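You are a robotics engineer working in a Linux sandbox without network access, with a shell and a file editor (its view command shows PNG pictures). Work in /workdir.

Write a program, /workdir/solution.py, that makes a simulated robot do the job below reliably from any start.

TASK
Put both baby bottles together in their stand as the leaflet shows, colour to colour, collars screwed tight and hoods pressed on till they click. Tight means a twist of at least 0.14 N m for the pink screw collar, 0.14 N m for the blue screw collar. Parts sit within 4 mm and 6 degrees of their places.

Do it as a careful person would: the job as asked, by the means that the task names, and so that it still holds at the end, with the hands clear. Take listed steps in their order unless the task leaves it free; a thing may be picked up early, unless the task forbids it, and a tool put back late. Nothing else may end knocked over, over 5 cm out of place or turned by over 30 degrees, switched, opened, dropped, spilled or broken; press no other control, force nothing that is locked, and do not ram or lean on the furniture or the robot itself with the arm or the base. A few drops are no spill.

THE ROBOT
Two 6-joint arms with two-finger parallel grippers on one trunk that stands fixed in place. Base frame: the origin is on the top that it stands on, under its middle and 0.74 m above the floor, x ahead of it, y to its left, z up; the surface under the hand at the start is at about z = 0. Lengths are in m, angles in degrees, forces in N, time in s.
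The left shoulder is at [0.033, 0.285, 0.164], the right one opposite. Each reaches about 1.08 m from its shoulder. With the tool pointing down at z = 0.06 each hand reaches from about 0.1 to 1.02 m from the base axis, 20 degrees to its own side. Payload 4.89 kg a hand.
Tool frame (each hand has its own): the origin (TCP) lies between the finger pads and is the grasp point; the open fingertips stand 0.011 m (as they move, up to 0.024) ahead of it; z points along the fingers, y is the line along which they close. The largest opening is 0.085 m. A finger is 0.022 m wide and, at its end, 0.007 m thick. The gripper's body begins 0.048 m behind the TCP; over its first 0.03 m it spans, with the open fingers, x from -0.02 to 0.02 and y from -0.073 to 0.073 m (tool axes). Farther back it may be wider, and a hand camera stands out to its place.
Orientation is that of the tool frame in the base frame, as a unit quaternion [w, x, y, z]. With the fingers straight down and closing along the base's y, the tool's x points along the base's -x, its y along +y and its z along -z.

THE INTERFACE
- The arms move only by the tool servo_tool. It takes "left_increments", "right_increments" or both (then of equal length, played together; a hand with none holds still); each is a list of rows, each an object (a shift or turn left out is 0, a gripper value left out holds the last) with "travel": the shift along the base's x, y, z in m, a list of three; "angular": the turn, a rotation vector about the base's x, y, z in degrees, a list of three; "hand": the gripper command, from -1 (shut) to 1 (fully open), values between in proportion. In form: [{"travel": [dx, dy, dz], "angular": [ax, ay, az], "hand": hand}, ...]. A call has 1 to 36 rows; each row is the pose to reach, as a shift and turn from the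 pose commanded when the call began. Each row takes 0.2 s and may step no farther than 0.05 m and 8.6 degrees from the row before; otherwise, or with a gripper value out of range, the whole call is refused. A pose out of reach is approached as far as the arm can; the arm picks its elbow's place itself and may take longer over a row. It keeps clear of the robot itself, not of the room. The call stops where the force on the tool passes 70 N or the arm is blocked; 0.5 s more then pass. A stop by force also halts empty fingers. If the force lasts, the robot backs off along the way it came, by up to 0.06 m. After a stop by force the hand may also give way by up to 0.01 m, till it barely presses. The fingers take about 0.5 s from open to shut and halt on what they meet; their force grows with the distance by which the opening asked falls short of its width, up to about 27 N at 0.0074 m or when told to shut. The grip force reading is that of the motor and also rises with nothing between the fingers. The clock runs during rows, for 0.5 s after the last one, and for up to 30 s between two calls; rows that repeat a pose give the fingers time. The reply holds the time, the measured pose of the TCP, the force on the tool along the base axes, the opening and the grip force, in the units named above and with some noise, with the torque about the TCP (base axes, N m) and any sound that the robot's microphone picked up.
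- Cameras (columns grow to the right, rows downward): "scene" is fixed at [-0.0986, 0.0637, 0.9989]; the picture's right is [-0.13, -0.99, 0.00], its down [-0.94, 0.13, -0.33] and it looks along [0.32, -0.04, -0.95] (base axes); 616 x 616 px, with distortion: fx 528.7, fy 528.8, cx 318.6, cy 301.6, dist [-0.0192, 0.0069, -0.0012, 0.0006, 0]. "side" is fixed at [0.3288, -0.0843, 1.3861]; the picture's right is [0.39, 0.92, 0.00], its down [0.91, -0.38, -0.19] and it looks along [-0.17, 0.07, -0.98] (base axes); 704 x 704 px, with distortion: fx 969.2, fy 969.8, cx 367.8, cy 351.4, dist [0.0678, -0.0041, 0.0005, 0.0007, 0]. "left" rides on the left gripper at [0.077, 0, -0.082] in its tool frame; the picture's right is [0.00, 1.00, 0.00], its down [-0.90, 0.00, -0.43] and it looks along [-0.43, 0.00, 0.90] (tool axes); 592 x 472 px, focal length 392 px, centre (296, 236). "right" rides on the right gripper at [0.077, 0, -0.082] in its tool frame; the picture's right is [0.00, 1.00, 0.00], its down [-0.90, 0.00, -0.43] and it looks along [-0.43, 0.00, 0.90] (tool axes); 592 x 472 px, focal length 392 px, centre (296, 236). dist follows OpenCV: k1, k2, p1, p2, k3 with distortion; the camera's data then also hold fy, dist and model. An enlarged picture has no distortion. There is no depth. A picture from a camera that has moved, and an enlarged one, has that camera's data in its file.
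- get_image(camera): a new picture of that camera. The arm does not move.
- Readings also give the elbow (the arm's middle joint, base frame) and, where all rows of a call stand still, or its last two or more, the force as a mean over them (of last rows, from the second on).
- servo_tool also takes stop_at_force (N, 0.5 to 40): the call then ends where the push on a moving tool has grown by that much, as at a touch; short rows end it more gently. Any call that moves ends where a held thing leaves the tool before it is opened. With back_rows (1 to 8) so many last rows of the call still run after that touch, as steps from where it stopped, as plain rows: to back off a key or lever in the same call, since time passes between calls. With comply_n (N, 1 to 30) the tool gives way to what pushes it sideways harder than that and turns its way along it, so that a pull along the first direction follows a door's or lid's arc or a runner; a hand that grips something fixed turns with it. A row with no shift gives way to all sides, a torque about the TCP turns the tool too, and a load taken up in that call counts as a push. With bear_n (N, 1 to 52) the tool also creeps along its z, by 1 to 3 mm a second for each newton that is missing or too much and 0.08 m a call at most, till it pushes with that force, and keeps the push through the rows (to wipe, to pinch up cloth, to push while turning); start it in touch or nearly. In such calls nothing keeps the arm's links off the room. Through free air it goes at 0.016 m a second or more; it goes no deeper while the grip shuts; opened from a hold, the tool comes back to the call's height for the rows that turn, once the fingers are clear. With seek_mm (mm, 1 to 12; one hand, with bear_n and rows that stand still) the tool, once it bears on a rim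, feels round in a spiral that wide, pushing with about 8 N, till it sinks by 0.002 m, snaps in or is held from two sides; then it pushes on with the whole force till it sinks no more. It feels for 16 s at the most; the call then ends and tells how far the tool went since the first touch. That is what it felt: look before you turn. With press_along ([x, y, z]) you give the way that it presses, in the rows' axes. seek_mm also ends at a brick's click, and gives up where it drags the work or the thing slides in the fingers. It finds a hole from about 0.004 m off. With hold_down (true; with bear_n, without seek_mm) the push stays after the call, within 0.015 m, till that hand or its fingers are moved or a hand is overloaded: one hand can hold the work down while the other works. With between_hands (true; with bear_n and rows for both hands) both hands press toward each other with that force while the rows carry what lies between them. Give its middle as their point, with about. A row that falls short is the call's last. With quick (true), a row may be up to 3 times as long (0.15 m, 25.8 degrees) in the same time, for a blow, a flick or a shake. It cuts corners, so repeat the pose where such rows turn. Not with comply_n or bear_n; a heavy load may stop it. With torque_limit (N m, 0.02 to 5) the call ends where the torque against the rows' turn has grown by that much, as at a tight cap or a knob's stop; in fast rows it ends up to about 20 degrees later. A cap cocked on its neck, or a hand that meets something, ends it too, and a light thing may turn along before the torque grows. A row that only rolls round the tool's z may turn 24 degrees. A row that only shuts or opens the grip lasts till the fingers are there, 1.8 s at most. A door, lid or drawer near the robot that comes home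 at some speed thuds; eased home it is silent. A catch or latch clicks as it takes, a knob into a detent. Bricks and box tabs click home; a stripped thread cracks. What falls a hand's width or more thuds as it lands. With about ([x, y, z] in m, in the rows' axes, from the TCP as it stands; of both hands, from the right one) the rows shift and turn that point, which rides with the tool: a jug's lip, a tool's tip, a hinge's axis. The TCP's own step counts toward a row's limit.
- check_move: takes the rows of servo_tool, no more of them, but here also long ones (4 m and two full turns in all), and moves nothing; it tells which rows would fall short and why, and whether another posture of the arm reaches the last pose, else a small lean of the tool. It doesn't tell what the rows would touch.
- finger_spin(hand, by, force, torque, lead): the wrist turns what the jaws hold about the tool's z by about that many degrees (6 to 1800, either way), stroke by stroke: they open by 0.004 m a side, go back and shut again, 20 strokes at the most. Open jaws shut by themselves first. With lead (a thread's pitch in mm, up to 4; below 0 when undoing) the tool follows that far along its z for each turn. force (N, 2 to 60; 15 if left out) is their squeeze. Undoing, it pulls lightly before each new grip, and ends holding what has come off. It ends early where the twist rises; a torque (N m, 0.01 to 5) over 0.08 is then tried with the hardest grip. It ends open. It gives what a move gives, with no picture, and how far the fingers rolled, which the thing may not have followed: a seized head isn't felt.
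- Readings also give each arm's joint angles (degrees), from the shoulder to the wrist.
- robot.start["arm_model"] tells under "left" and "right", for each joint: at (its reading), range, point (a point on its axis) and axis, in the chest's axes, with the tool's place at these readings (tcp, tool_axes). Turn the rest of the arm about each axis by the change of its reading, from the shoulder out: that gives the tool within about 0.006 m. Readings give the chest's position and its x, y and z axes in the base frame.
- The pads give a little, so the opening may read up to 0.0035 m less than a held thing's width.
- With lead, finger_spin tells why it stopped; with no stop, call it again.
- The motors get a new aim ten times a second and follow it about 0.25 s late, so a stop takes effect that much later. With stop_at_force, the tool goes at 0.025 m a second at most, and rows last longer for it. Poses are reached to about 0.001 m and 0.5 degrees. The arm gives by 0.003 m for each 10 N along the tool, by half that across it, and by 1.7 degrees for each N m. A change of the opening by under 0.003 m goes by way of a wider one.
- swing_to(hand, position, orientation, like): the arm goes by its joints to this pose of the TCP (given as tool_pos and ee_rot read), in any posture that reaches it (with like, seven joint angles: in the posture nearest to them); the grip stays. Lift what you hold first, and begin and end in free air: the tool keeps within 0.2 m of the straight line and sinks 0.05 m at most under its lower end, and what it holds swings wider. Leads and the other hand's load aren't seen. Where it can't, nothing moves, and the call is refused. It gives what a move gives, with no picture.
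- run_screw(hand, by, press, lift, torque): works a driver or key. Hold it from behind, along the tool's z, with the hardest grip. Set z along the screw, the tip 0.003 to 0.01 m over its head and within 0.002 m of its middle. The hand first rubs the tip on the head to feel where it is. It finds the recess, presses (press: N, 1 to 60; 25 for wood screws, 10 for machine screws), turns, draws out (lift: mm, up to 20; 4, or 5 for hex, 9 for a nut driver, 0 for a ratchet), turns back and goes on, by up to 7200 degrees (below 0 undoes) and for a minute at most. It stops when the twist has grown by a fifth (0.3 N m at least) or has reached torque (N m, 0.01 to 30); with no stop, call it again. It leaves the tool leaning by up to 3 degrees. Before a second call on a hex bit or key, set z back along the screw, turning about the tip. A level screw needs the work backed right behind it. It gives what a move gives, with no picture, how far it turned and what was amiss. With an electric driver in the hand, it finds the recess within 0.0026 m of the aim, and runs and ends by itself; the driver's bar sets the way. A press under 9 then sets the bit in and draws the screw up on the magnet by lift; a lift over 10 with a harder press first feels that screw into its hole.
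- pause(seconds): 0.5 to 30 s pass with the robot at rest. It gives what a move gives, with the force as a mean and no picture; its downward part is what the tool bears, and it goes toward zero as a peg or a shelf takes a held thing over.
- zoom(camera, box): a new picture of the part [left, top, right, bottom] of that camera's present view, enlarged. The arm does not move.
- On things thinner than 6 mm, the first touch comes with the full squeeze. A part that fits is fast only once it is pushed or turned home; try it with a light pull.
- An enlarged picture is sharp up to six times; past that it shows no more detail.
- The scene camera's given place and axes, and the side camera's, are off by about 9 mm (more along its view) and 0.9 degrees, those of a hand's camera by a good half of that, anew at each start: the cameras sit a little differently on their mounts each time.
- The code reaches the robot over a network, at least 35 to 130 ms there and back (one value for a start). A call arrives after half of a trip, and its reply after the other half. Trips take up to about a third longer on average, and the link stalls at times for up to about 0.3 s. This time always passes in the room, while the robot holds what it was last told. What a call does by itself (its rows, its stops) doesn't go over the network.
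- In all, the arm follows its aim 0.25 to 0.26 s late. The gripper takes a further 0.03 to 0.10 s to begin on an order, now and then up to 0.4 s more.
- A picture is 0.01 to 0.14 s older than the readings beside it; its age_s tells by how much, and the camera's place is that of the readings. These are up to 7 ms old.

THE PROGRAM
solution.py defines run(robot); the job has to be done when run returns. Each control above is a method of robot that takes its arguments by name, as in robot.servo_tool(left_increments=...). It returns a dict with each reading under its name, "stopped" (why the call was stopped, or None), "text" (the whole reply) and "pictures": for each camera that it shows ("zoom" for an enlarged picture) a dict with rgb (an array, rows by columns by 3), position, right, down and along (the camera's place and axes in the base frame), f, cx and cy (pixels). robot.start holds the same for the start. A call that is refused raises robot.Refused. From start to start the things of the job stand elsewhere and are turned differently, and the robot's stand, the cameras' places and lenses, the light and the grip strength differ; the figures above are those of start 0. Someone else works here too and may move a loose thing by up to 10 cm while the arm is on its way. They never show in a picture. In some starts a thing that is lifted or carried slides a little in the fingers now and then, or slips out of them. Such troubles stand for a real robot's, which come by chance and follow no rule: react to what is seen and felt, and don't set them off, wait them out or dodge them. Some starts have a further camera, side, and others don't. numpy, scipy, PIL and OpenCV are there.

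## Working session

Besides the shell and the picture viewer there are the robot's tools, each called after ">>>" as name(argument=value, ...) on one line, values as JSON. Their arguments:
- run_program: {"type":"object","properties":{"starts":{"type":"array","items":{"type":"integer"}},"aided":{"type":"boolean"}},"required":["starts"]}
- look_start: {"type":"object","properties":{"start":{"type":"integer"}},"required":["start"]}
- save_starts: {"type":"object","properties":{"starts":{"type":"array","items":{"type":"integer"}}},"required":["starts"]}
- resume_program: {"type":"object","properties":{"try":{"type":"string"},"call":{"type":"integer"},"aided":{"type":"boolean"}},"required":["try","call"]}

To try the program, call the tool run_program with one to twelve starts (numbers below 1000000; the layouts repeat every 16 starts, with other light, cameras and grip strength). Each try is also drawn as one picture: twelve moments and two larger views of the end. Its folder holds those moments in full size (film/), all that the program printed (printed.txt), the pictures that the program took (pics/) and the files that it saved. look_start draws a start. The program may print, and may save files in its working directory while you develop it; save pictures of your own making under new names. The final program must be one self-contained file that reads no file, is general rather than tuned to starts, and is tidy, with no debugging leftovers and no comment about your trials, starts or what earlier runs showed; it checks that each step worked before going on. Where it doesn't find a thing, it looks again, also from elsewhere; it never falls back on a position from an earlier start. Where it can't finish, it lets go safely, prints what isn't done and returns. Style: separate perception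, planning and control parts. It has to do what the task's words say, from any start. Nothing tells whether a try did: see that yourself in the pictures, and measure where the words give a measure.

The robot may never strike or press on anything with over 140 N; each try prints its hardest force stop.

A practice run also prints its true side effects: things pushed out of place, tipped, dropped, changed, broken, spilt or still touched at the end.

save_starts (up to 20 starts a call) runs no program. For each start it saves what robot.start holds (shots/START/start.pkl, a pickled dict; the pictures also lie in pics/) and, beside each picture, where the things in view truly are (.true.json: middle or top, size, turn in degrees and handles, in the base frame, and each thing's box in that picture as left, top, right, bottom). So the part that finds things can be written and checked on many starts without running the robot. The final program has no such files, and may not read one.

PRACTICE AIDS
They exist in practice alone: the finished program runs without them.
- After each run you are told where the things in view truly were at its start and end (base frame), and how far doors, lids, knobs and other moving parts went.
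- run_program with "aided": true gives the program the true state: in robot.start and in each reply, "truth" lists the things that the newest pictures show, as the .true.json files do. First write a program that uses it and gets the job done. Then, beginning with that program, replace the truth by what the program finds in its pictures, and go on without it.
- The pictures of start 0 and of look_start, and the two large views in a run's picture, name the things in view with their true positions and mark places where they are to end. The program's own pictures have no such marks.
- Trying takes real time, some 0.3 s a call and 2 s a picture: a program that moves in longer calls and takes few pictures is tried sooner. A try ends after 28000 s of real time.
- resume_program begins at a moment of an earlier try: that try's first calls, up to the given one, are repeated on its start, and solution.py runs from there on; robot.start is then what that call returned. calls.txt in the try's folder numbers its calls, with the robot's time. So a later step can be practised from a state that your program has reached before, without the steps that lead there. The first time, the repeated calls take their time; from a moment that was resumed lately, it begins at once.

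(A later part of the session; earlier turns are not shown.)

```bash
cd /workdir && cat src/c1_fit.py
```

```text
# ======================================================================================
# Perception: pictures and outlines
# ======================================================================================
# Each colour is bounded by lines a * red + b * yellow >= least in the plane of chroma().
COLOUR_RANGES = {"pink": ((1, -1, 0.12), (0, -1, -0.16)), "blue": ((-1, -1, 0.16), (0, -1, 0.02)),
                 "green": ((-1, 0, 0.2), (0, 1, 0.05)), "yellow": ((-1, 1, 0.19), (1, 0, -0.05)),
                 "pale": ((0, -1, -0.16),)}
GLOSSY_RIM = 0.004  # this far in from its outline, a part mirrors the table more than it shows its own colour


@dataclass
class Mount:
    """Place of a hand's camera and its axes (right, down, along) in the tool frame."""
    place: np.ndarray
    axes: np.ndarray

    def shifted(self, change):
        return Mount(self.place + change[:3], Rotation.from_rotvec(change[3:]).as_matrix() @ self.axes)


def chroma(rgb):
    """Red over green and green over blue as logarithms, which light and shade hardly change."""
    logs = np.log(rgb.astype(np.float32) + 10)
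    return logs[..., :2] - logs[..., 1:]


def ramp(value, low, high):
    return np.clip((value - low) / (high - low), 0, 1)


def tint(likeness):
    return ramp(likeness, -0.04, 0.05)


def finger_hulls(opening):
    """Corners of convex pieces that cover the fingers, in the tool frame."""
    half, tip = opening / 2, finger_reach(opening)

    def corners(x, ys, zs):
        return list(itertools.product((-x, x), ys, zs))

    joint = corners(0.014, (half + 0.004, half + 0.034), (tip - 0.04, tip - 0.06))
    pieces = [corners(0.0115, (half - 0.0005, half + 0.008), (tip + 0.0005, tip - 0.039)),
              corners(0.008, (half + 0.01,), (tip - 0.006,)) + joint,
              corners(0.02, (0.012, 0.06 + 0.2 * opening), (-0.065,)) + joint]
    return [np.array(piece) * (1, sign, 1) for piece in pieces for sign in (-1, 1)]


class View:
    """A picture of a hand's camera, with the pose of that hand."""

    def __init__(self, picture, position, rot, opening, mount):
        self.rgb = cv2.GaussianBlur(np.asarray(picture["rgb"]), (0, 0), 0.6)
        self.f, self.centre = picture["f"], np.array([picture["cx"], picture["cy"]]) - 0.5
        self.position, self.rot, self.opening = position, rot, opening
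        self.cast = np.zeros(2)
        self.place_camera(mount)

    def place_camera(self, mount):
        self.origin, self.axes = self.position + self.rot @ mount.place, self.rot @ mount.axes
        self.free = np.zeros(self.rgb.shape[:2], np.uint8)
        self.free[3:-3, 3:-3] = 1
        for hull in finger_hulls(self.opening):
            pixels = self.project(self.position + hull @ self.rot.T).round().astype(np.int32)
            cv2.fillConvexPoly(self.free, cv2.convexHull(pixels), 0)
        self.free = cv2.erode(self.free, np.ones((5, 5), np.uint8))

    def depth(self, points):
        return (points - self.origin) @ self.axes[:, 2]

    def project(self, points):
        local = (points - self.origin) @ self.axes
        return self.centre + self.f * local[..., :2] / np.maximum(local[..., 2:], 0.005)

    def cell(self, points):
        """Column and row of the pixel nearest to each point."""
        limit = np.array(self.free.shape[::-1]) - 1
        return np.moveaxis(np.clip(self.project(points), 0, limit).round().astype(int), -1, 0)

    def shows(self, points):
        """Which points lie in the picture and are not hidden by the fingers."""
        column, row = self.cell(points)
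        return (self.free[row, column] > 0) & (self.depth(points) > 0.02)

    def sample(self, pixels):
        return cv2.remap(self.rgb, pixels.astype(np.float32), None, cv2.INTER_LINEAR,
                         borderMode=cv2.BORDER_REPLICATE).astype(np.float32)

    def likeness(self, rgb, colour):
        """How far each pixel lies inside a colour's range (below 0: outside); "pale" is all that is not wood."""
        red, yellow = np.moveaxis(chroma(rgb) - self.cast, -1, 0)
        return np.min([a * red + b * yellow - least for a, b, least in COLOUR_RANGES[colour]], 0)


@dataclass
class Outline:
    """Points where a thing's edge should show, each with the outward normal of its plane of sight."""
    points: np.ndarray
    normals: np.ndarray
    colours: np.ndarray

    def only(self, keep):
        return Outline(self.points[keep], self.normals[keep], self.colours[keep])


def sight_normals(points, tangents, outward, origin):
    normals = np.cross(tangents, points - origin)
    normals /= np.linalg.norm(normals, axis=-1, keepdims=True) + 1e-12
    return normals * np.sign(np.sum(normals * outward, -1, keepdims=True))


class Lathe:
    """A body of revolution from corners (radius, height); above clear_from it is transparent."""

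    def __init__(self, corners, clear_from=np.inf):
        corners = np.array(corners, float)
        self.corners = np.vstack([(0, corners[0, 1]), corners, (0, corners[-1, 1])])
        self.clear_from = clear_from
        sides = np.diff(self.corners, axis=0)
        self.lengths = np.linalg.norm(sides, axis=1)
        self.tangents = sides / self.lengths[:, None]
        self.normals = self.tangents[:, ::-1] * (1, -1)

    def radius_at(self, height):
        return np.interp(height, self.corners[:, 1] + 1e-9 * np.arange(len(self.corners)), self.corners[:, 0])

    def pierced(self, points, origin, front_only=False):
        """Which lines of sight from the origin through these points, in the body's frame, pass through it."""
        rays = origin - points
        rays /= np.linalg.norm(rays, axis=-1, keepdims=True)
        near = np.geomspace(0.001, 0.15, 24)
        levels = (self.corners[:, 1] + [[-1e-4], [1e-4]]).ravel()
        steps = np.hstack([(levels - points[:, 2:]) / (rays[:, 2:] + 1e-9), np.tile([*near, *-near], (len(points), 1))])
        path = points[:, None] + (np.maximum(steps, 0) if front_only else steps)[..., None] * rays[:, None]
        return np.any(np.hypot(path[..., 0], path[..., 1]) < self.radius_at(path[..., 2]) - 0.00015, 1)

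    def outline(self, origin, colour, spacing=0.0018):
        """The outline in the body's own frame, as seen from the origin."""
        distance, bearing = np.hypot(*origin[:2]) + 1e-9, np.arctan2(origin[1], origin[0])
        across, up = self.normals.T
        offset = across * self.corners[1:, 0] + up * (self.corners[1:, 1] - origin[2])
        rows = []
        for i, (radius, height) in enumerate(self.corners[1:-1]):
            angles = np.linspace(-np.pi, np.pi, int(2 * np.pi * radius / spacing), endpoint=False)
            below, above = (across[j] * distance * np.cos(angles) > offset[j] for j in (i, i + 1))
            if height == self.clear_from:
                rows += [(radius, height, angle, 0, 0, 0, 1) for angle in angles[below]]
            elif self.normals[i] @ self.tangents[i + 1] < 0:
                rows += [(radius, height, angle, 0, 0, *(self.normals[i] + self.normals[i + 1]))
                         for angle in angles[below != above]]
        for i in np.nonzero(np.abs(offset) < np.abs(across) * distance)[0]:
            angle, count = np.arccos(offset[i] / (across[i] * distance)), int(self.lengths[i] / spacing) + 1
            for t, sign in itertools.product((np.arange(count) + 0.5) / count * self.lengths[i], (-1, 1)):
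                rows.append((*(self.corners[i] + t * self.tangents[i]), sign * angle, *self.tangents[i], *self.normals[i]))
        rows = np.array(rows)
        spokes = turn(2, bearing + rows[:, 2])[:, :, 0]
        points, tangents, outward = (rows[:, [i]] * spokes + rows[:, [i + 1]] * UP for i in (0, 3, 5))
        tangents = np.where(tangents.any(1, keepdims=True), tangents, np.cross(UP, spokes))
        outline = Outline(points, sight_normals(points, tangents, outward, origin),
                          np.where(points[:, 2] > self.clear_from, "pale", colour))
        seam = points[:, 2] == self.clear_from
        return outline.only(np.where(seam, ~self.pierced(points, origin, True), ~self.pierced(points, origin)))


@dataclass
class Sighting:
    """A pose fitted to a picture."""
    foot: np.ndarray
    frame: np.ndarray
    seen: float = 0.0        # the share of the outline that is in sight
    score: float = 0.0       # the share of that which the picture bears out
    coloured: float = 0.0    # the same for its coloured stretches alone
    edges: np.ndarray = None

    @property
    def axis(self):
        return self.frame[:, 2]

    @property
    def weight(self):
        return self.score * min(1.0, self.seen / 0.6)


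def edge_evidence(view, outline, reach):
    """Search lines across the outline: how edge-like each step along them is, and where exactly."""
    pixels = view.project(outline.points)
    across = outline.normals @ view.axes[:, :2]
    gain = 1 / np.linalg.norm(across, axis=1)
    across *= gain[:, None]
    gain *= view.f / view.depth(outline.points)
    lines = pixels[:, None] + np.arange(-reach - 4.5, reach + 5)[:, None] * across[:, None]
    rgb, deeper = view.sample(lines), view.sample(lines - (GLOSSY_RIM * gain[:, None] * across)[:, None])
    like, like_deeper = np.zeros((2, *rgb.shape[:2]))
    for colour in set(outline.colours):
        group = outline.colours == colour
        like[group], like_deeper[group] = view.likeness(rgb[group], colour), view.likeness(deeper[group], colour)

    def at(values, offset):
        first = int(offset + 4.5)
        return values[:, first:first + 2 * reach + 1]

    jump = at(rgb, 1.5) - at(rgb, -1.5)
    before, here, after = (np.maximum(np.sum(jump * (at(rgb, t + 0.5) - at(rgb, t - 0.5)), -1), 0) for t in (-1, 0, 1))
    peak = np.clip((after - before) / (2 * np.maximum(2 * here - before - after, 1e-3)), -1, 1)
    sharp = np.where(np.abs(peak) < 0.75, 1.0, 0.6) * np.tanh(np.linalg.norm(jump, axis=-1) / 10)
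    inside = tint(np.maximum.reduce([at(like, t) for t in (-1.5, -2.5, -4.5)] + [at(like_deeper, -1.5)]))
    fall = np.tanh(np.maximum(at(like, -1.5) + at(like, -2.5) - at(like, 1.5) - at(like, 2.5), 0) / 0.16)
    evidence = sharp * inside * (0.3 + 0.7 * fall * (1 - 0.6 * tint(at(like, 2.5))))
    offsets = np.arange(-reach, reach + 1) + peak
    return pixels, across, gain, evidence, offsets


def best_shift(across, evidence, reach):
    """Offsets along the search lines that the best shift of the whole outline in the picture gives."""
    steps = np.arange(-reach, reach + 1, 1 + reach // 16)
    shifts = np.stack(np.meshgrid(steps, steps), -1).reshape(-1, 2)
    shifts = shifts[np.linalg.norm(shifts, axis=1) <= reach]
    tolerant = ndimage.gaussian_filter1d(evidence, 1 + reach / 20, axis=1)
    offsets = shifts @ across.T
    totals = tolerant[np.arange(len(across)), np.round(offsets).astype(int) + reach].sum(1)
    return offsets[np.argmax(totals * (1 - 0.15 * np.sum(shifts ** 2, 1) / reach ** 2))]


def fit_outline(view, outline_of, foot, frame, freedom, search, hidden=None):
    """Move a body until its outline lies on the picture's edges.

    outline_of(origin) gives the outline in the body's frame. Each row of freedom is a motion (shift, then
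    turn about the foot) of the size that is to be expected; search is how far off the guess may be.
    """
    amounts = np.zeros(len(freedom))
    sighting = Sighting(foot, frame)
    for stage, window in enumerate((8.0, 4.0, 2.0, 1.0)):
        whole = outline_of((view.origin - sighting.foot) @ sighting.frame)
        outline = Outline(sighting.foot + whole.points @ sighting.frame.T, whole.normals @ sighting.frame.T, whole.colours)
        outline = outline.only(view.shows(outline.points))
        if hidden and len(outline.points):
            outline = outline.only(~hidden(outline.points))
        if len(outline.points) < 12:
            return Sighting(foot, frame)
        wide = 0 if stage else int(np.clip(search * view.f / view.depth(foot), 3, 60))
        reach = max(wide, int(2 * window) + 1)
        pixels, across, gain, evidence, offsets = edge_evidence(view, outline, reach)
        expected = best_shift(across, evidence, reach) if wide else np.zeros(len(pixels))
        lever = np.cross(outline.points - sighting.foot, outline.normals)
        slopes = gain[:, None] * np.hstack([outline.normals, lever]) @ freedom.T
        lines = np.arange(len(pixels))
        for _ in range(4):
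            weights = evidence / (1 + ((offsets - expected[:, None]) / window) ** 2) ** 2
            chosen = np.argmax(weights, 1)
            weight, found = weights[lines, chosen], offsets[lines, chosen]
            weighted = slopes.T * weight ** 2 / window ** 2
            step = np.linalg.solve(weighted @ slopes + np.eye(len(amounts)), weighted @ found - amounts)
            expected = slopes @ step
        amounts += step
        motion = amounts @ freedom
        good = (evidence[lines, chosen] > 0.5) & (np.abs(found - expected) < 1.5)
        borne = evidence[lines, chosen] * ramp(np.abs(found - expected), 2.5, 1.0)
        coloured = borne[outline.colours != "pale"]
        sighting = Sighting(foot + motion[:3], Rotation.from_rotvec(motion[3:]).as_matrix() @ frame,
                            len(pixels) / len(whole.points), borne.mean(), coloured.sum() / max(len(coloured), 8),
                            (pixels + found[:, None] * across)[good])
    return sighting
```

```bash
cd /workdir && cat src/c2_find.py src/z_dev.py; cat ts.py pl.py last.sh
```

```text
# ======================================================================================
# Perception: finding the things
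# ======================================================================================
PROFILES = {kind: Lathe(np.array(corners) / 1000, clear_from) for kind, clear_from, corners in (
    ("bottle", 41.5 / 1000, [(27, 0), (29.1, 2.9), (29.1, 41.5), (29, 90.4), (27.4, 97.8), (23.3, 105), (22.5, 121.3)]),
    ("vent", np.inf, [(4.1, 0), (4.5, 62), (17, 62), (17, 68), (21.8, 68), (21.8, 69.6), (8.4, 70), (8.4, 83), (7.4, 84)]),
    ("teat", np.inf, [(21.9, 0), (21.9, 2.3), (18.2, 3), (18.5, 8.1), (16.9, 15.5), (12.7, 21.8), (7.3, 27.1), (6.2, 30.7),
                      (6, 36.1), (6.8, 41.3), (5.7, 45), (2.4, 47.2)]),
    ("collar", np.inf, [(27.8, 0), (28, 0.9), (27.8, 20), (23.5, 20), (23.6, 24.9), (22.4, 26.2)]),
    ("hood", np.inf, [(27.2, 0), (27.4, 12), (27, 23.7), (25.6, 35.4), (21, 46.8), (13, 50), (5, 51)]))}
RING_RADIUS = 0.038
RING = Lathe([(RING_RADIUS, STAND_TOP - 0.0001), (RING_RADIUS, STAND_TOP)])
# Where each kind shows as a round patch from above: height over the table, inner and outer radius.
PATCHES = {"bottle": (0.075, 0.0, 0.032), "vent": (0.086, 0.0, 0.022), "teat": (0.01, 0.0, 0.021),
           "collar": (0.02, 0.0, 0.028), "hood": (0.03, 0.0, 0.028), "ring": (STAND_TOP, 0.028, RING_RADIUS)}
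WOOD_CHROMA = np.array([0.186, 0.325])
GRID_STEP = 0.003
TABLE_GRID = np.moveaxis(np.mgrid[-0.12:0.6:GRID_STEP, -0.6:0.6:GRID_STEP, 0:1], 0, -1)[:, :, 0]
SHIFTS = np.eye(6)[:3]
SURE = 0.4


def wood_cast(views):
    """A camera's colour cast, from the table top that fills most of its pictures."""
    pixels = np.vstack([chroma(view.rgb[::4, ::4])[view.free[::4, ::4] > 0] for view in views])
    wood = np.median(pixels[pixels[:, 1] > np.median(pixels[:, 1]) - 0.05], 0)
    return wood - WOOD_CHROMA


def colour_peaks(views, colour, patch, count, solids=()):
    """Places on the table over which the pictures show a patch of this colour, likeliest first."""
    level, inner, outer = patch
    points = TABLE_GRID + level * UP
    radius = np.hypot(*np.mgrid[-18:19, -18:19]) * GRID_STEP
    inside, around = (radius >= inner) & (radius <= outer), (radius > outer + 0.004) & (radius < outer + 0.014)
    kernel = np.float32(inside / inside.sum() - 0.7 * around / around.sum())
    responses = [cv2.filter2D(np.float32(view.shows(points) * tint(view.likeness(view.sample(view.project(points)), colour))),
                              -1, kernel) for view in views]
    response = np.sort(responses, 0)[-2:].mean(0)
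    peaks = (response == ndimage.maximum_filter(response, 9)) & (response > 0.06)
    places = TABLE_GRID[peaks][np.argsort(-response[peaks])]
    for solid in solids:
        places = places[solid(places + 0.01 * UP) > 0.005]
    return places[:count]


def hidden_by(view, parts, floor=-np.inf):
    """A test for points that lie behind one of the parts or below a level."""
    def hidden(points):
        result = points[:, 2] < floor
        for part in parts:
            middle = part.foot + part.shape.height / 2 * part.axis
            if segment_distance(middle, view.origin, points).min() < 0.07:
                frame = upright_to(part.axis)
                result |= PROFILES[part.kind].pierced((points - part.foot) @ frame, (view.origin - part.foot) @ frame, True)
        return result
    return hidden


def fit_part(view, part, freedom, search, others=(), in_air=False):
    """Fit a part's outline, starting from where it is thought to be."""
    floor = STAND_TOP if part.well else RACK_TOP if part.in_rack and not in_air else -np.inf
    return fit_outline(view, lambda origin: PROFILES[part.kind].outline(origin, part.colour), part.foot,
                       upright_to(part.axis), freedom, search,
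                       hidden_by(view, [other_part for other_part in others if other_part is not part], floor))


def fit_ring(view, colour, well, freedom, search, others=()):
    return fit_outline(view, lambda origin: RING.outline(origin, colour), well, np.eye(3), freedom, search,
                       hidden_by(view, others))


def find_stand(views):
    """The two wells, from a picture that shows both rings the right distance apart; None if none does."""
    best, wells = SURE, None
    for view in views:
        rings = [[fit_ring(view, colour, seed, SHIFTS[:2] * 0.02, 0.015)
                  for seed in colour_peaks([view], colour, PATCHES["ring"], 3)] for colour in COLOURS]
        for pink, blue in itertools.product(*rings):
            score = min(ring.score * ring.seen for ring in (pink, blue))
            if score > best and abs(np.linalg.norm(pink.foot - blue.foot) - WELL_SPACING) < 0.008:
                best, wells = score, {"pink": pink.foot, "blue": blue.foot}
    return wells


def wells_at(pose):
    along = WELL_SPACING / 2 * turn(2, pose[2])[:, 0]
    middle = np.array([*pose[:2], 0.0])
    return {"pink": middle - along, "blue": middle + along}


def stand_pose(wells):
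    pink, blue = (wells[colour] for colour in COLOURS)
    return np.array([*(pink + blue)[:2] / 2, np.arctan2(*(blue - pink)[1::-1])])


def calibrate(views, mount, wells):
    """The camera's mount and the wells that agree best with the rings in all pictures, and the misfit in pixels."""
    rings = [(view, colour, fit_ring(view, colour, wells[colour], SHIFTS * 0.02, 0.025))
             for view in views for colour in COLOURS]
    rings = [(view, colour, ring.edges) for view, colour, ring in rings if ring.score > 0.6 and ring.seen > 0.5]
    if len(rings) < 5:
        return mount, wells, np.inf

    def misfits(x):
        moved, places = mount.shifted(x[:6]), wells_at(x[6:])
        rows = []
        for view, colour, edges in rings:
            origin = view.position + view.rot @ moved.place
            rays = np.column_stack([(edges - view.centre) / view.f, np.ones(len(edges))]) @ (view.rot @ moved.axes).T
            depth = (STAND_TOP - origin[2]) / rays[:, 2]
            radius = np.linalg.norm((origin + rays * depth[:, None] - places[colour])[:, :2], axis=1)
            rows.append((radius - RING_RADIUS) * view.f / depth)
        return rows

    x = least_squares(lambda x: np.concatenate(misfits(x) + [x[:3] / 0.0025, x[3:6] / 0.005]),
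                      np.concatenate([np.zeros(6), stand_pose(wells)]), loss="soft_l1", f_scale=0.5, x_scale=0.001).x
    return mount.shifted(x[:6]), wells_at(x[6:]), max(np.median(np.abs(row)) for row in misfits(x))


def find_leaflet(views):
    """Pose of the leaflet, from where its pale face ends against the table; None if it is not seen."""
    pale = [tint(view.likeness(view.rgb, "pale")) for view in views]
    slope = np.array([LEAFLET_DEPTH, 0.0, LEAFLET_HEIGHT]) / np.hypot(LEAFLET_DEPTH, LEAFLET_HEIGHT)
    sideways = np.array([0.0, 1.0, 0.0])
    edge = [(y * sideways, slope, (1, 0, 0)) for y in np.linspace(-0.19, 0.19, 12)]
    edge += [(sign * LEAFLET_WIDTH / 2 * sideways + s * slope, -sign * sideways, -sign * sideways)
             for sign in (-1, 1) for s in (0.02, 0.04, 0.06, 0.08)]
    points, inward, backward = np.swapaxes(np.array(edge, float), 0, 1)

    def contrast(poses, gap):
        probes = np.stack([points + gap * inward, points - gap * backward])
        probes = np.einsum("nij,abj->nabi", turn(2, poses[:, 2]), probes) + poses[:, None, None] * (1, 1, 0)
        total, count = 0.0, 0
        for view, image in zip(views, pale):
            column, row = view.cell(probes)
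            shown = view.shows(probes).all(1)
            values = image[row, column]
            total, count = total + shown * (values[:, 0] - values[:, 1]), count + shown
        return np.mean(total / np.maximum(count, 1), 1)

    pose, score = np.array([0.38, 0.0, 0.0]), 0.0
    for step, counts in ((0.016, (12, 22, 7)), (0.006, (3, 4, 3)), (0.002, (3, 3, 3))):
        axes = [np.arange(-n, n + 1) * size for n, size in zip(counts, (step, step, 5 * step))]
        poses = pose + np.array(list(itertools.product(*axes)))
        scores = np.concatenate([contrast(chunk, 1.5 * step) for chunk in np.array_split(poses, len(poses) // 2000 + 1)])
        pose, score = poses[np.argmax(scores)], scores.max()
    return pose if score > 0.3 else None


def confirm(views, part, others):
    """Move a guessed part to where the pictures agree on it; returns how well the best two bear it out."""
    def sightings(freedom, search):
        fits = [fit_part(view, part, freedom, search, others) for view in views if view.shows(part.foot + 0.02 * UP)]
        return sorted(fits, key=lambda fit: -fit.weight)

    rough = sightings(SHIFTS[:2] * 0.01, 0.015)[:2]
    if not rough or rough[0].weight < SURE:
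        return 0.0
    part.foot = np.average([fit.foot for fit in rough], 0, [fit.weight ** 4 for fit in rough])
    fine = sightings(SHIFTS[:2] * 0.0005, 0.0)
    return sum(fit.weight for fit in fine[:2]) / 2 * ramp(max([fit.coloured for fit in fine], default=0), 0.2, 0.5)


def find_upright(views, wanted, world):
    """Standing parts for the wanted (kind, colour) pairs; those that no picture shows are left out."""
    solids = world.solids() + MAST + ARM_BASES
    guesses = []
    for kind, colour in set(wanted):
        shade, count = ("pale", 14) if kind == "bottle" else (colour, 5)
        for seed in colour_peaks(views, shade, PATCHES[kind], count, solids):
            guess = Part(kind, colour, seed + SHAPES[kind].rests * UP)
            guesses.append((confirm(views, guess, world.parts), guess))
    places, table, scores = [], {}, np.zeros((len(wanted), len(guesses)))
    for score, guess in sorted(guesses, key=lambda pair: -pair[0]):
        place = next((i for i, foot in enumerate(places) if np.linalg.norm((guess.foot - foot)[:2]) < 0.035), len(places))
        places[place:place + 1] = places[place:place + 1] or [guess.foot]
        for row, name in enumerate(wanted):
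            if name == (guess.kind, guess.colour) and score > max(0.75 * SURE, scores[row, place]):
                scores[row, place], table[row, place] = score, guess
    return [table[cell] for cell in zip(*linear_sum_assignment(-scores ** 2)) if cell in table]


def find_in_hand(view, part, grip):
    """How a part sits between the fingers, starting from how it was last held; None if it is not there."""
    x, y, z = view.rot.T
    pads = view.position + (finger_reach(part.shape.width) - part.shape.bite) * z
    best = None
    tilts = [0 * y] + [sign * tilt for tilt in (0.15 * y, 0.1 * x, 0.35 * y) for sign in (1, -1)]
    for tilt, slide in itertools.product(tilts, (0.0, 0.008)):
        swing = Rotation.from_rotvec(tilt).as_matrix()
        axis = swing @ view.rot @ grip.axis
        guess = Part(part.kind, part.colour, pads + swing @ (view.position + view.rot @ grip.foot - pads) - slide * axis, axis)
        freedom = np.array([[*shift, 0, 0, 0] for shift in (0.003 * x, 0.0015 * y, 0.003 * z)]
                           + [[*np.cross(pivot, guess.foot - pads), *pivot] for pivot in (0.03 * y, 0.015 * x)])
        sighting = fit_part(view, guess, freedom, 0.005, in_air=True)
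        if best is None or sighting.score > best.score + 0.03:
            best = sighting
        if best.score > 0.7:
            break
    return Grip((best.foot - view.position) @ view.rot, best.axis @ view.rot) if best.score > SURE * 0.75 else None


class Eyes:
    """Takes pictures with the hands' cameras and keeps the world up to date with them."""

    def __init__(self, robot, arms, world):
        self.robot, self.arms, self.world = robot, arms, world
        self.casts = {side: np.zeros(2) for side in SIDES}
        self.mounts = {}
        for side, arm in arms.items():
            picture = robot.start["pictures"][side]
            axes = arm.rot.T @ np.column_stack([picture[name] for name in ("right", "down", "along")])
            self.mounts[side] = Mount((picture["position"] - arm.position) @ arm.rot, Rotation.from_matrix(axes).as_matrix())

    def look(self, side):
        arm = self.arms[side]
        view = View(self.robot.get_image(camera=side)["pictures"][side], arm.position, arm.rot, arm.width, self.mounts[side])
        view.cast = self.casts[side]
        return view

    def first_sight(self, side, views):
        """Learn a camera's colour cast and roughly where stand and leaflet are; True if the stand was seen."""
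        self.casts[side] = wood_cast(views)
        for view in views:
            view.cast = self.casts[side]
        if self.world.leaflet is None:
            self.world.leaflet = find_leaflet(views)
        self.world.wells = find_stand(views) or self.world.wells
        return bool(self.world.wells)

    def calibrate(self, side, views):
        mount, wells, misfit = calibrate(views, self.mounts[side], self.world.wells)
        if misfit > 1.0:
            return False
        self.mounts[side], self.world.wells = mount, wells
        for view in views:
            view.place_camera(mount)
        return True

    def take_stock(self, views):
        """Find everything anew in pictures from above; True if nothing is missing."""
        world = self.world
        leaflet, wells = find_leaflet(views), find_stand(views)
        if leaflet is not None:
            world.leaflet = leaflet
        if wells and max(np.linalg.norm(wells[colour] - world.wells[colour]) for colour in COLOURS) > 0.003:
            world.move_stand(wells)
        stacked = [part for part in world.parts if part.well]
        wanted = [(kind, OWN_COLOUR.get(kind, colour)) for kind in ORDER for colour in COLOURS if not world.has(kind, colour)]
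        found = find_upright(views, wanted, World(world.wells, stacked, None, world.leaflet))
        world.move_rack([part for part in found if part.in_rack])
        world.parts = stacked + found
        return len(found) == len(wanted) and world.leaflet is not None

    def locate(self, view, part):
        """Measure a standing part from near by; True if it is about where it was."""
        freedom = SHIFTS * 0.004 if part.well else SHIFTS[:2] * 0.006
        sighting = fit_part(view, part, freedom, 0.01, self.world.parts)
        if sighting.weight > SURE:
            part.foot = sighting.foot
        return sighting.weight > SURE

    def in_hand(self, view, part, grip):
        grip = find_in_hand(view, part, grip)
        if grip:
            grip.place(part, view.position, view.rot)
        return grip

    def target(self, view, colour):
        """What the next part has to meet, seen past the part in the hand: the well, or the top of its stack."""
        stack, parts = self.world.stack(colour), self.world.parts
        if len(stack) > 1:
            return fit_part(view, stack[-1], SHIFTS[:2] * 0.005, 0.01, parts)
        return fit_ring(view, colour, self.world.wells[colour], SHIFTS[:2] * 0.005, 0.01, parts)




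import builtins,pickle,copy,sys,traceback,time as _time
np.set_printoptions(precision=4,suppress=True,linewidth=200)
_log=open('log.txt','w')
_now=[0.0]
def log(*a): builtins.print(f'{_now[0]:6.1f}',*a,file=_log,flush=True)
def _kind(n): return next((v for a,v in {'baby':'bottle','vent':'vent','teat':'teat','collar':'collar','hood':'hood'}.items() if a in n),None)
def mm(x): return np.round(np.asarray(x)*1000,1)
class Spy:
    """dev: records calls, notes things that jump"""
    def __init__(s,robot): s.r=robot; s.start=robot.start; s.pics=[]; s.truth=list(robot.start.get('truth',[])); s.rd=dict(robot.start); s.n=0; s.tag=None; s.job=None
    def __getattr__(s,name):
        if name=='Refused': return s.r.Refused
        f=getattr(s.r,name)
        def g(**k):
            r=f(**k); s.n+=1
            if 't' in r: _now[0]=r['t']; s.rd.update(r)
            extra=[l for l in r['text'].split('\n') if not l.startswith(('left_','right_','chest','t:','left joints','right joints','head pan'))]
            if name in('servo_tool','pause') and any(extra) and not all(('as much as was asked' in l or 'torque grew' in l) for l in extra): log('  #',s.n,' / '.join(l for l in extra if 'as much as was asked' not in l)[:200])
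            if 'truth' in r: s.merge(r['truth'])
            if r['pictures']:
                fr=sys._getframe(1); names=[]
                while fr and len(names)<6: names.append(fr.f_code.co_name); fr=fr.f_back
                J=s.job; cam=k.get('camera')
                state=dict(mount=(J.eyes.mounts[cam].place,J.eyes.mounts[cam].axes),cast=J.eyes.casts[cam],wells=dict(J.world.wells),rack=J.world.rack,leaflet=J.world.leaflet,parts=[(p.kind,p.colour,p.foot.copy(),p.axis.copy(),p.well) for p in J.world.parts],load=J.load and (J.world.parts.index(J.load.part),J.load.grip.foot,J.load.grip.axis)) if cam in SIDES else None
                s.pics.append(dict(n=s.n,t=_now[0],tag='survey' if 'get_bearings' in names or 'look_round' in names else names[1:4],cam=cam,state=state,meta={c:{a:b for a,b in p.items() if a!='rgb'} for c,p in r['pictures'].items()},truth=[dict(t) for t in s.truth],rd={a:b for a,b in s.rd.items() if a.startswith(('left_','right_'))}))
                pickle.dump(s.pics,open('pics.pkl','wb'))
            return r
        return g
    def merge(s,T):
        free=list(range(len(s.truth)))
        pairs=sorted((np.linalg.norm(np.subtract(t['centre'],s.truth[i]['centre'])),j,i) for j,t in enumerate(T) for i in free if s.truth[i]['name']==t['name'])
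        done=set()
        for d,j,i in pairs:
            if j in done or i not in free: continue
            t=T[j]
            twins=sum(o['name']==t['name'] for o in s.truth)
            if d>0.03 and twins<2 and _kind(t['name']) in('vent','teat'): continue
            near2=min(np.linalg.norm(np.subtract(t['centre'],s.rd[h+'_tool_pos'])) for h in SIDES)
            if d>0.004 and near2>0.075: log('  JUMP',s.n,t['name'],s.truth[i]['centre'],'->',t['centre'],'tilt',t['tilt'],'hand dist %.2f'%near2)
            s.truth[i]=t; done.add(j); free.remove(i)
        s.truth+= [t for j,t in enumerate(T) if j not in done]
    def err(s,part):
        c=part.foot+part.axis*part.shape.height/2
        T=[t for t in s.truth if _kind(t['name'])==part.kind and (part.colour not in COLOURS or part.colour in t['name'])]
        if not T: return ''
        t=min(T,key=lambda t:np.linalg.norm(c-t['centre'])); return f"err {mm(c-t['centre'])} tilt {np.degrees(np.arccos(min(1,part.axis[2]))):.1f}({t['tilt']})"
def wrap(owner,name,after=None,before=None):
    f=owner[name] if isinstance(owner,dict) else getattr(owner,name)
    def g(*a,**k):
        if before: before(*a,**k)
        r=f(*a,**k)
        if after: after(r,*a,**k)
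        return r
    if isinstance(owner,dict): owner[name]=g
    else: setattr(owner,name,g)
_run=run
def run(robot):
    spy=Spy(robot); t0=_time.time(); G=globals(); last={}
    wrap(Job,'__init__',lambda r,J,_:setattr(spy,'job',J))
    wrap(G,'fit_part',lambda r,*a,**k:last.update(s=r,best=max(last.get('best',0),r.score)))
    def sc(): return '%.2f/%.2f'%(last['s'].score,last['s'].seen)
    Trouble.__init__=lambda self,m:(Exception.__init__(self,m),log('TROUBLE',spy.n,m))[0]
    wrap(G,'calibrate',lambda r,*a:log('calibrate misfit %.2f'%r[2]))
    wrap(Eyes,'take_stock',lambda r,E,V:log('stock',r,len(V),'leaflet',E.world.leaflet,[(p.name,spy.err(p)) for p in E.world.parts if not spy.truth or not spy.err(p) or np.abs(np.array(spy.err(p)[5:].split(']')[0].split(),float)).max()>2.5][:4] if spy.truth else '',len(E.world.parts)))
    wrap(Eyes,'locate',lambda r,E,v,p:log('   locate',len(spy.pics)-1,p.name,r,sc(),mm(p.foot),spy.err(p)))
    wrap(Eyes,'in_hand',lambda r,E,v,p,g:log('   hand',len(spy.pics)-1,'%.2f'%last['best'],None if r is None else mm(r.foot-g.foot),spy.err(p),'w',mm(v.opening)),lambda *a:last.update(best=0))
    wrap(Eyes,'target',lambda r,E,v,c:log('   target %.2f/%.2f'%(r.score,r.seen),mm(r.foot-(E.world.stack(c)[-1].foot if len(E.world.stack(c))>1 else E.world.wells[c]))[:2]))
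    wrap(G,'plan_taking',lambda r,W,p,c,j:log('TAKE',spy.n,p.name,p.foot,*((r[0].side,'yaw %.0f lean %.0f merit %.1f'%(np.degrees(r[0].yaw),np.degrees(np.arcsin(-r[0].grip.axis[0])),1000*r[0].merit)) if r else ())))
    wrap(G,'plan_screwing',lambda r,W,c:log('SCREW',spy.n,c,*((r[0].holder,r[0].position,r[0].rot[:,2],np.degrees([r[0].start,r[0].end]),'merit %.1f'%(1000*r[0].merit)) if r else ())))
    wrap(Job,'slide_home',lambda r,J,p,rot:log('  home',r,mm(J.load.arm.position-p),J.load.arm.sounds),lambda J,p,rot:last.update(p=p))
    wrap(Arm,'line',lambda r,A,*a,**k:k.get('stop_at_force') in(4,14,30) and log('   lower',k['stop_at_force'],mm(A.position-last['p']),bool(r['stopped']),A.read('wrist_force')))
    wrap(Arm,'roll',lambda r,A,ang,pace,tr,**k:k and (r[1] or pace==1) and log('   roll %.0f'%np.degrees(last.update(tot=last.get('tot',0)+r[0]) or last['tot']),r[1],pace,A.read('torque'),A.read('wrist_force')) or (k and not(r[1] or pace==1) and last.update(tot=last.get('tot',0)+r[0])))
    wrap(Job,'screw',None,lambda *a:last.update(tot=0))
    def shots(J):
        for c in ('scene','side'):
            try: spy.get_image(camera=c)
            except Exception: pass
    wrap(Job,'free_hands',None,shots)
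    try: _run(spy)
    except Exception as e:
        log('FAILED',traceback.format_exc()[-900:]); builtins.print('FAILED',repr(e)[:200])
    log('real',_time.time()-t0,'cpu',_time.process_time())
from pv import *
import sys,time
WANT=[(k,c) for k in ('bottle','collar','hood') for c in COLOURS]+[('vent','green'),('teat','yellow')]*2
def survey(run,verbose=True):
    P=[p for p in load(run) if p['tag']=='survey']; T=true_world(P[-1]['truth']); W=World(); V=[]; M={}; K={}
    t0=time.process_time()
    for s in SIDES:
        Q=[p for p in P if p['cam']==s]; m=nominal(Q[0]); vs=[mkview(p,m) for p in Q]; c=wood_cast(vs[:3])
        for v in vs: v.cast=c
        w=find_stand(vs[:3]); m,w,mis=calibrate(vs,m,w); c2=c
        for v in vs: v.cast=c2; v.place_camera(m)
        if verbose and mis>0.45: print(run[5:],s,'cast',c,'mis %.2f'%mis,'wells',np.concatenate([(w[k]-T.wells[k])[:2] for k in COLOURS]).round(4)*1000)
        W.wells=w; V+=vs[:3]; M[s]=m; K[s]=c2
    if not verbose: return M,K
    t1=time.process_time(); L=find_leaflet(V); t2=time.process_time()
    print(run[5:],'leaflet',None if L is None else ((L-T.leaflet+[0,0,np.pi])%(2*np.pi)-[0,0,np.pi]+[np.pi,np.pi,np.pi])%(2*np.pi)-np.pi)
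    W.leaflet=L; import core; core.DEBUG=D=[]; F=find_upright(V,WANT,W); t3=time.process_time()
    print('  parts',len(F),'maxerr %.1f'%max(1000*min(np.linalg.norm((f.foot-q.foot)[:2]) for q in T.parts if q.name==f.name) for f in F),'weakest',[d[:2] for d in D if d[2]][-2:],'false',[d[:2] for d in D if not d[2] and d[3]][:1],'rival',[d[:2] for d in D if not d[2] and not d[3]][:2])
if __name__=='__main__':
    for r in sys.argv[1:]: survey(r)
import pickle,glob,cv2,numpy as np,os
def load(run):
    """pictures of a run: list of dicts with file, tag, cam, truth, rd, meta"""
    P=pickle.load(open(f'{run}/pics.pkl','rb'))
    files=[f for f in sorted(glob.glob(f'{run}/pics/*.png'),key=lambda f:int(os.path.basename(f).split('_')[0])) if not os.path.basename(f).startswith('000_')]
    assert len(files)>=len(P),(len(files),len(P))
    for p,f in zip(P,files): p['file']=f; assert f.endswith(p['cam']+'.png'); p['run']=run
    return P
def rgb(p): return cv2.cvtColor(cv2.imread(p['file']),cv2.COLOR_BGR2RGB)
#!/bin/bash
ls -d /workdir/runs/* | sort | tail -${1:-1} | head -1
```

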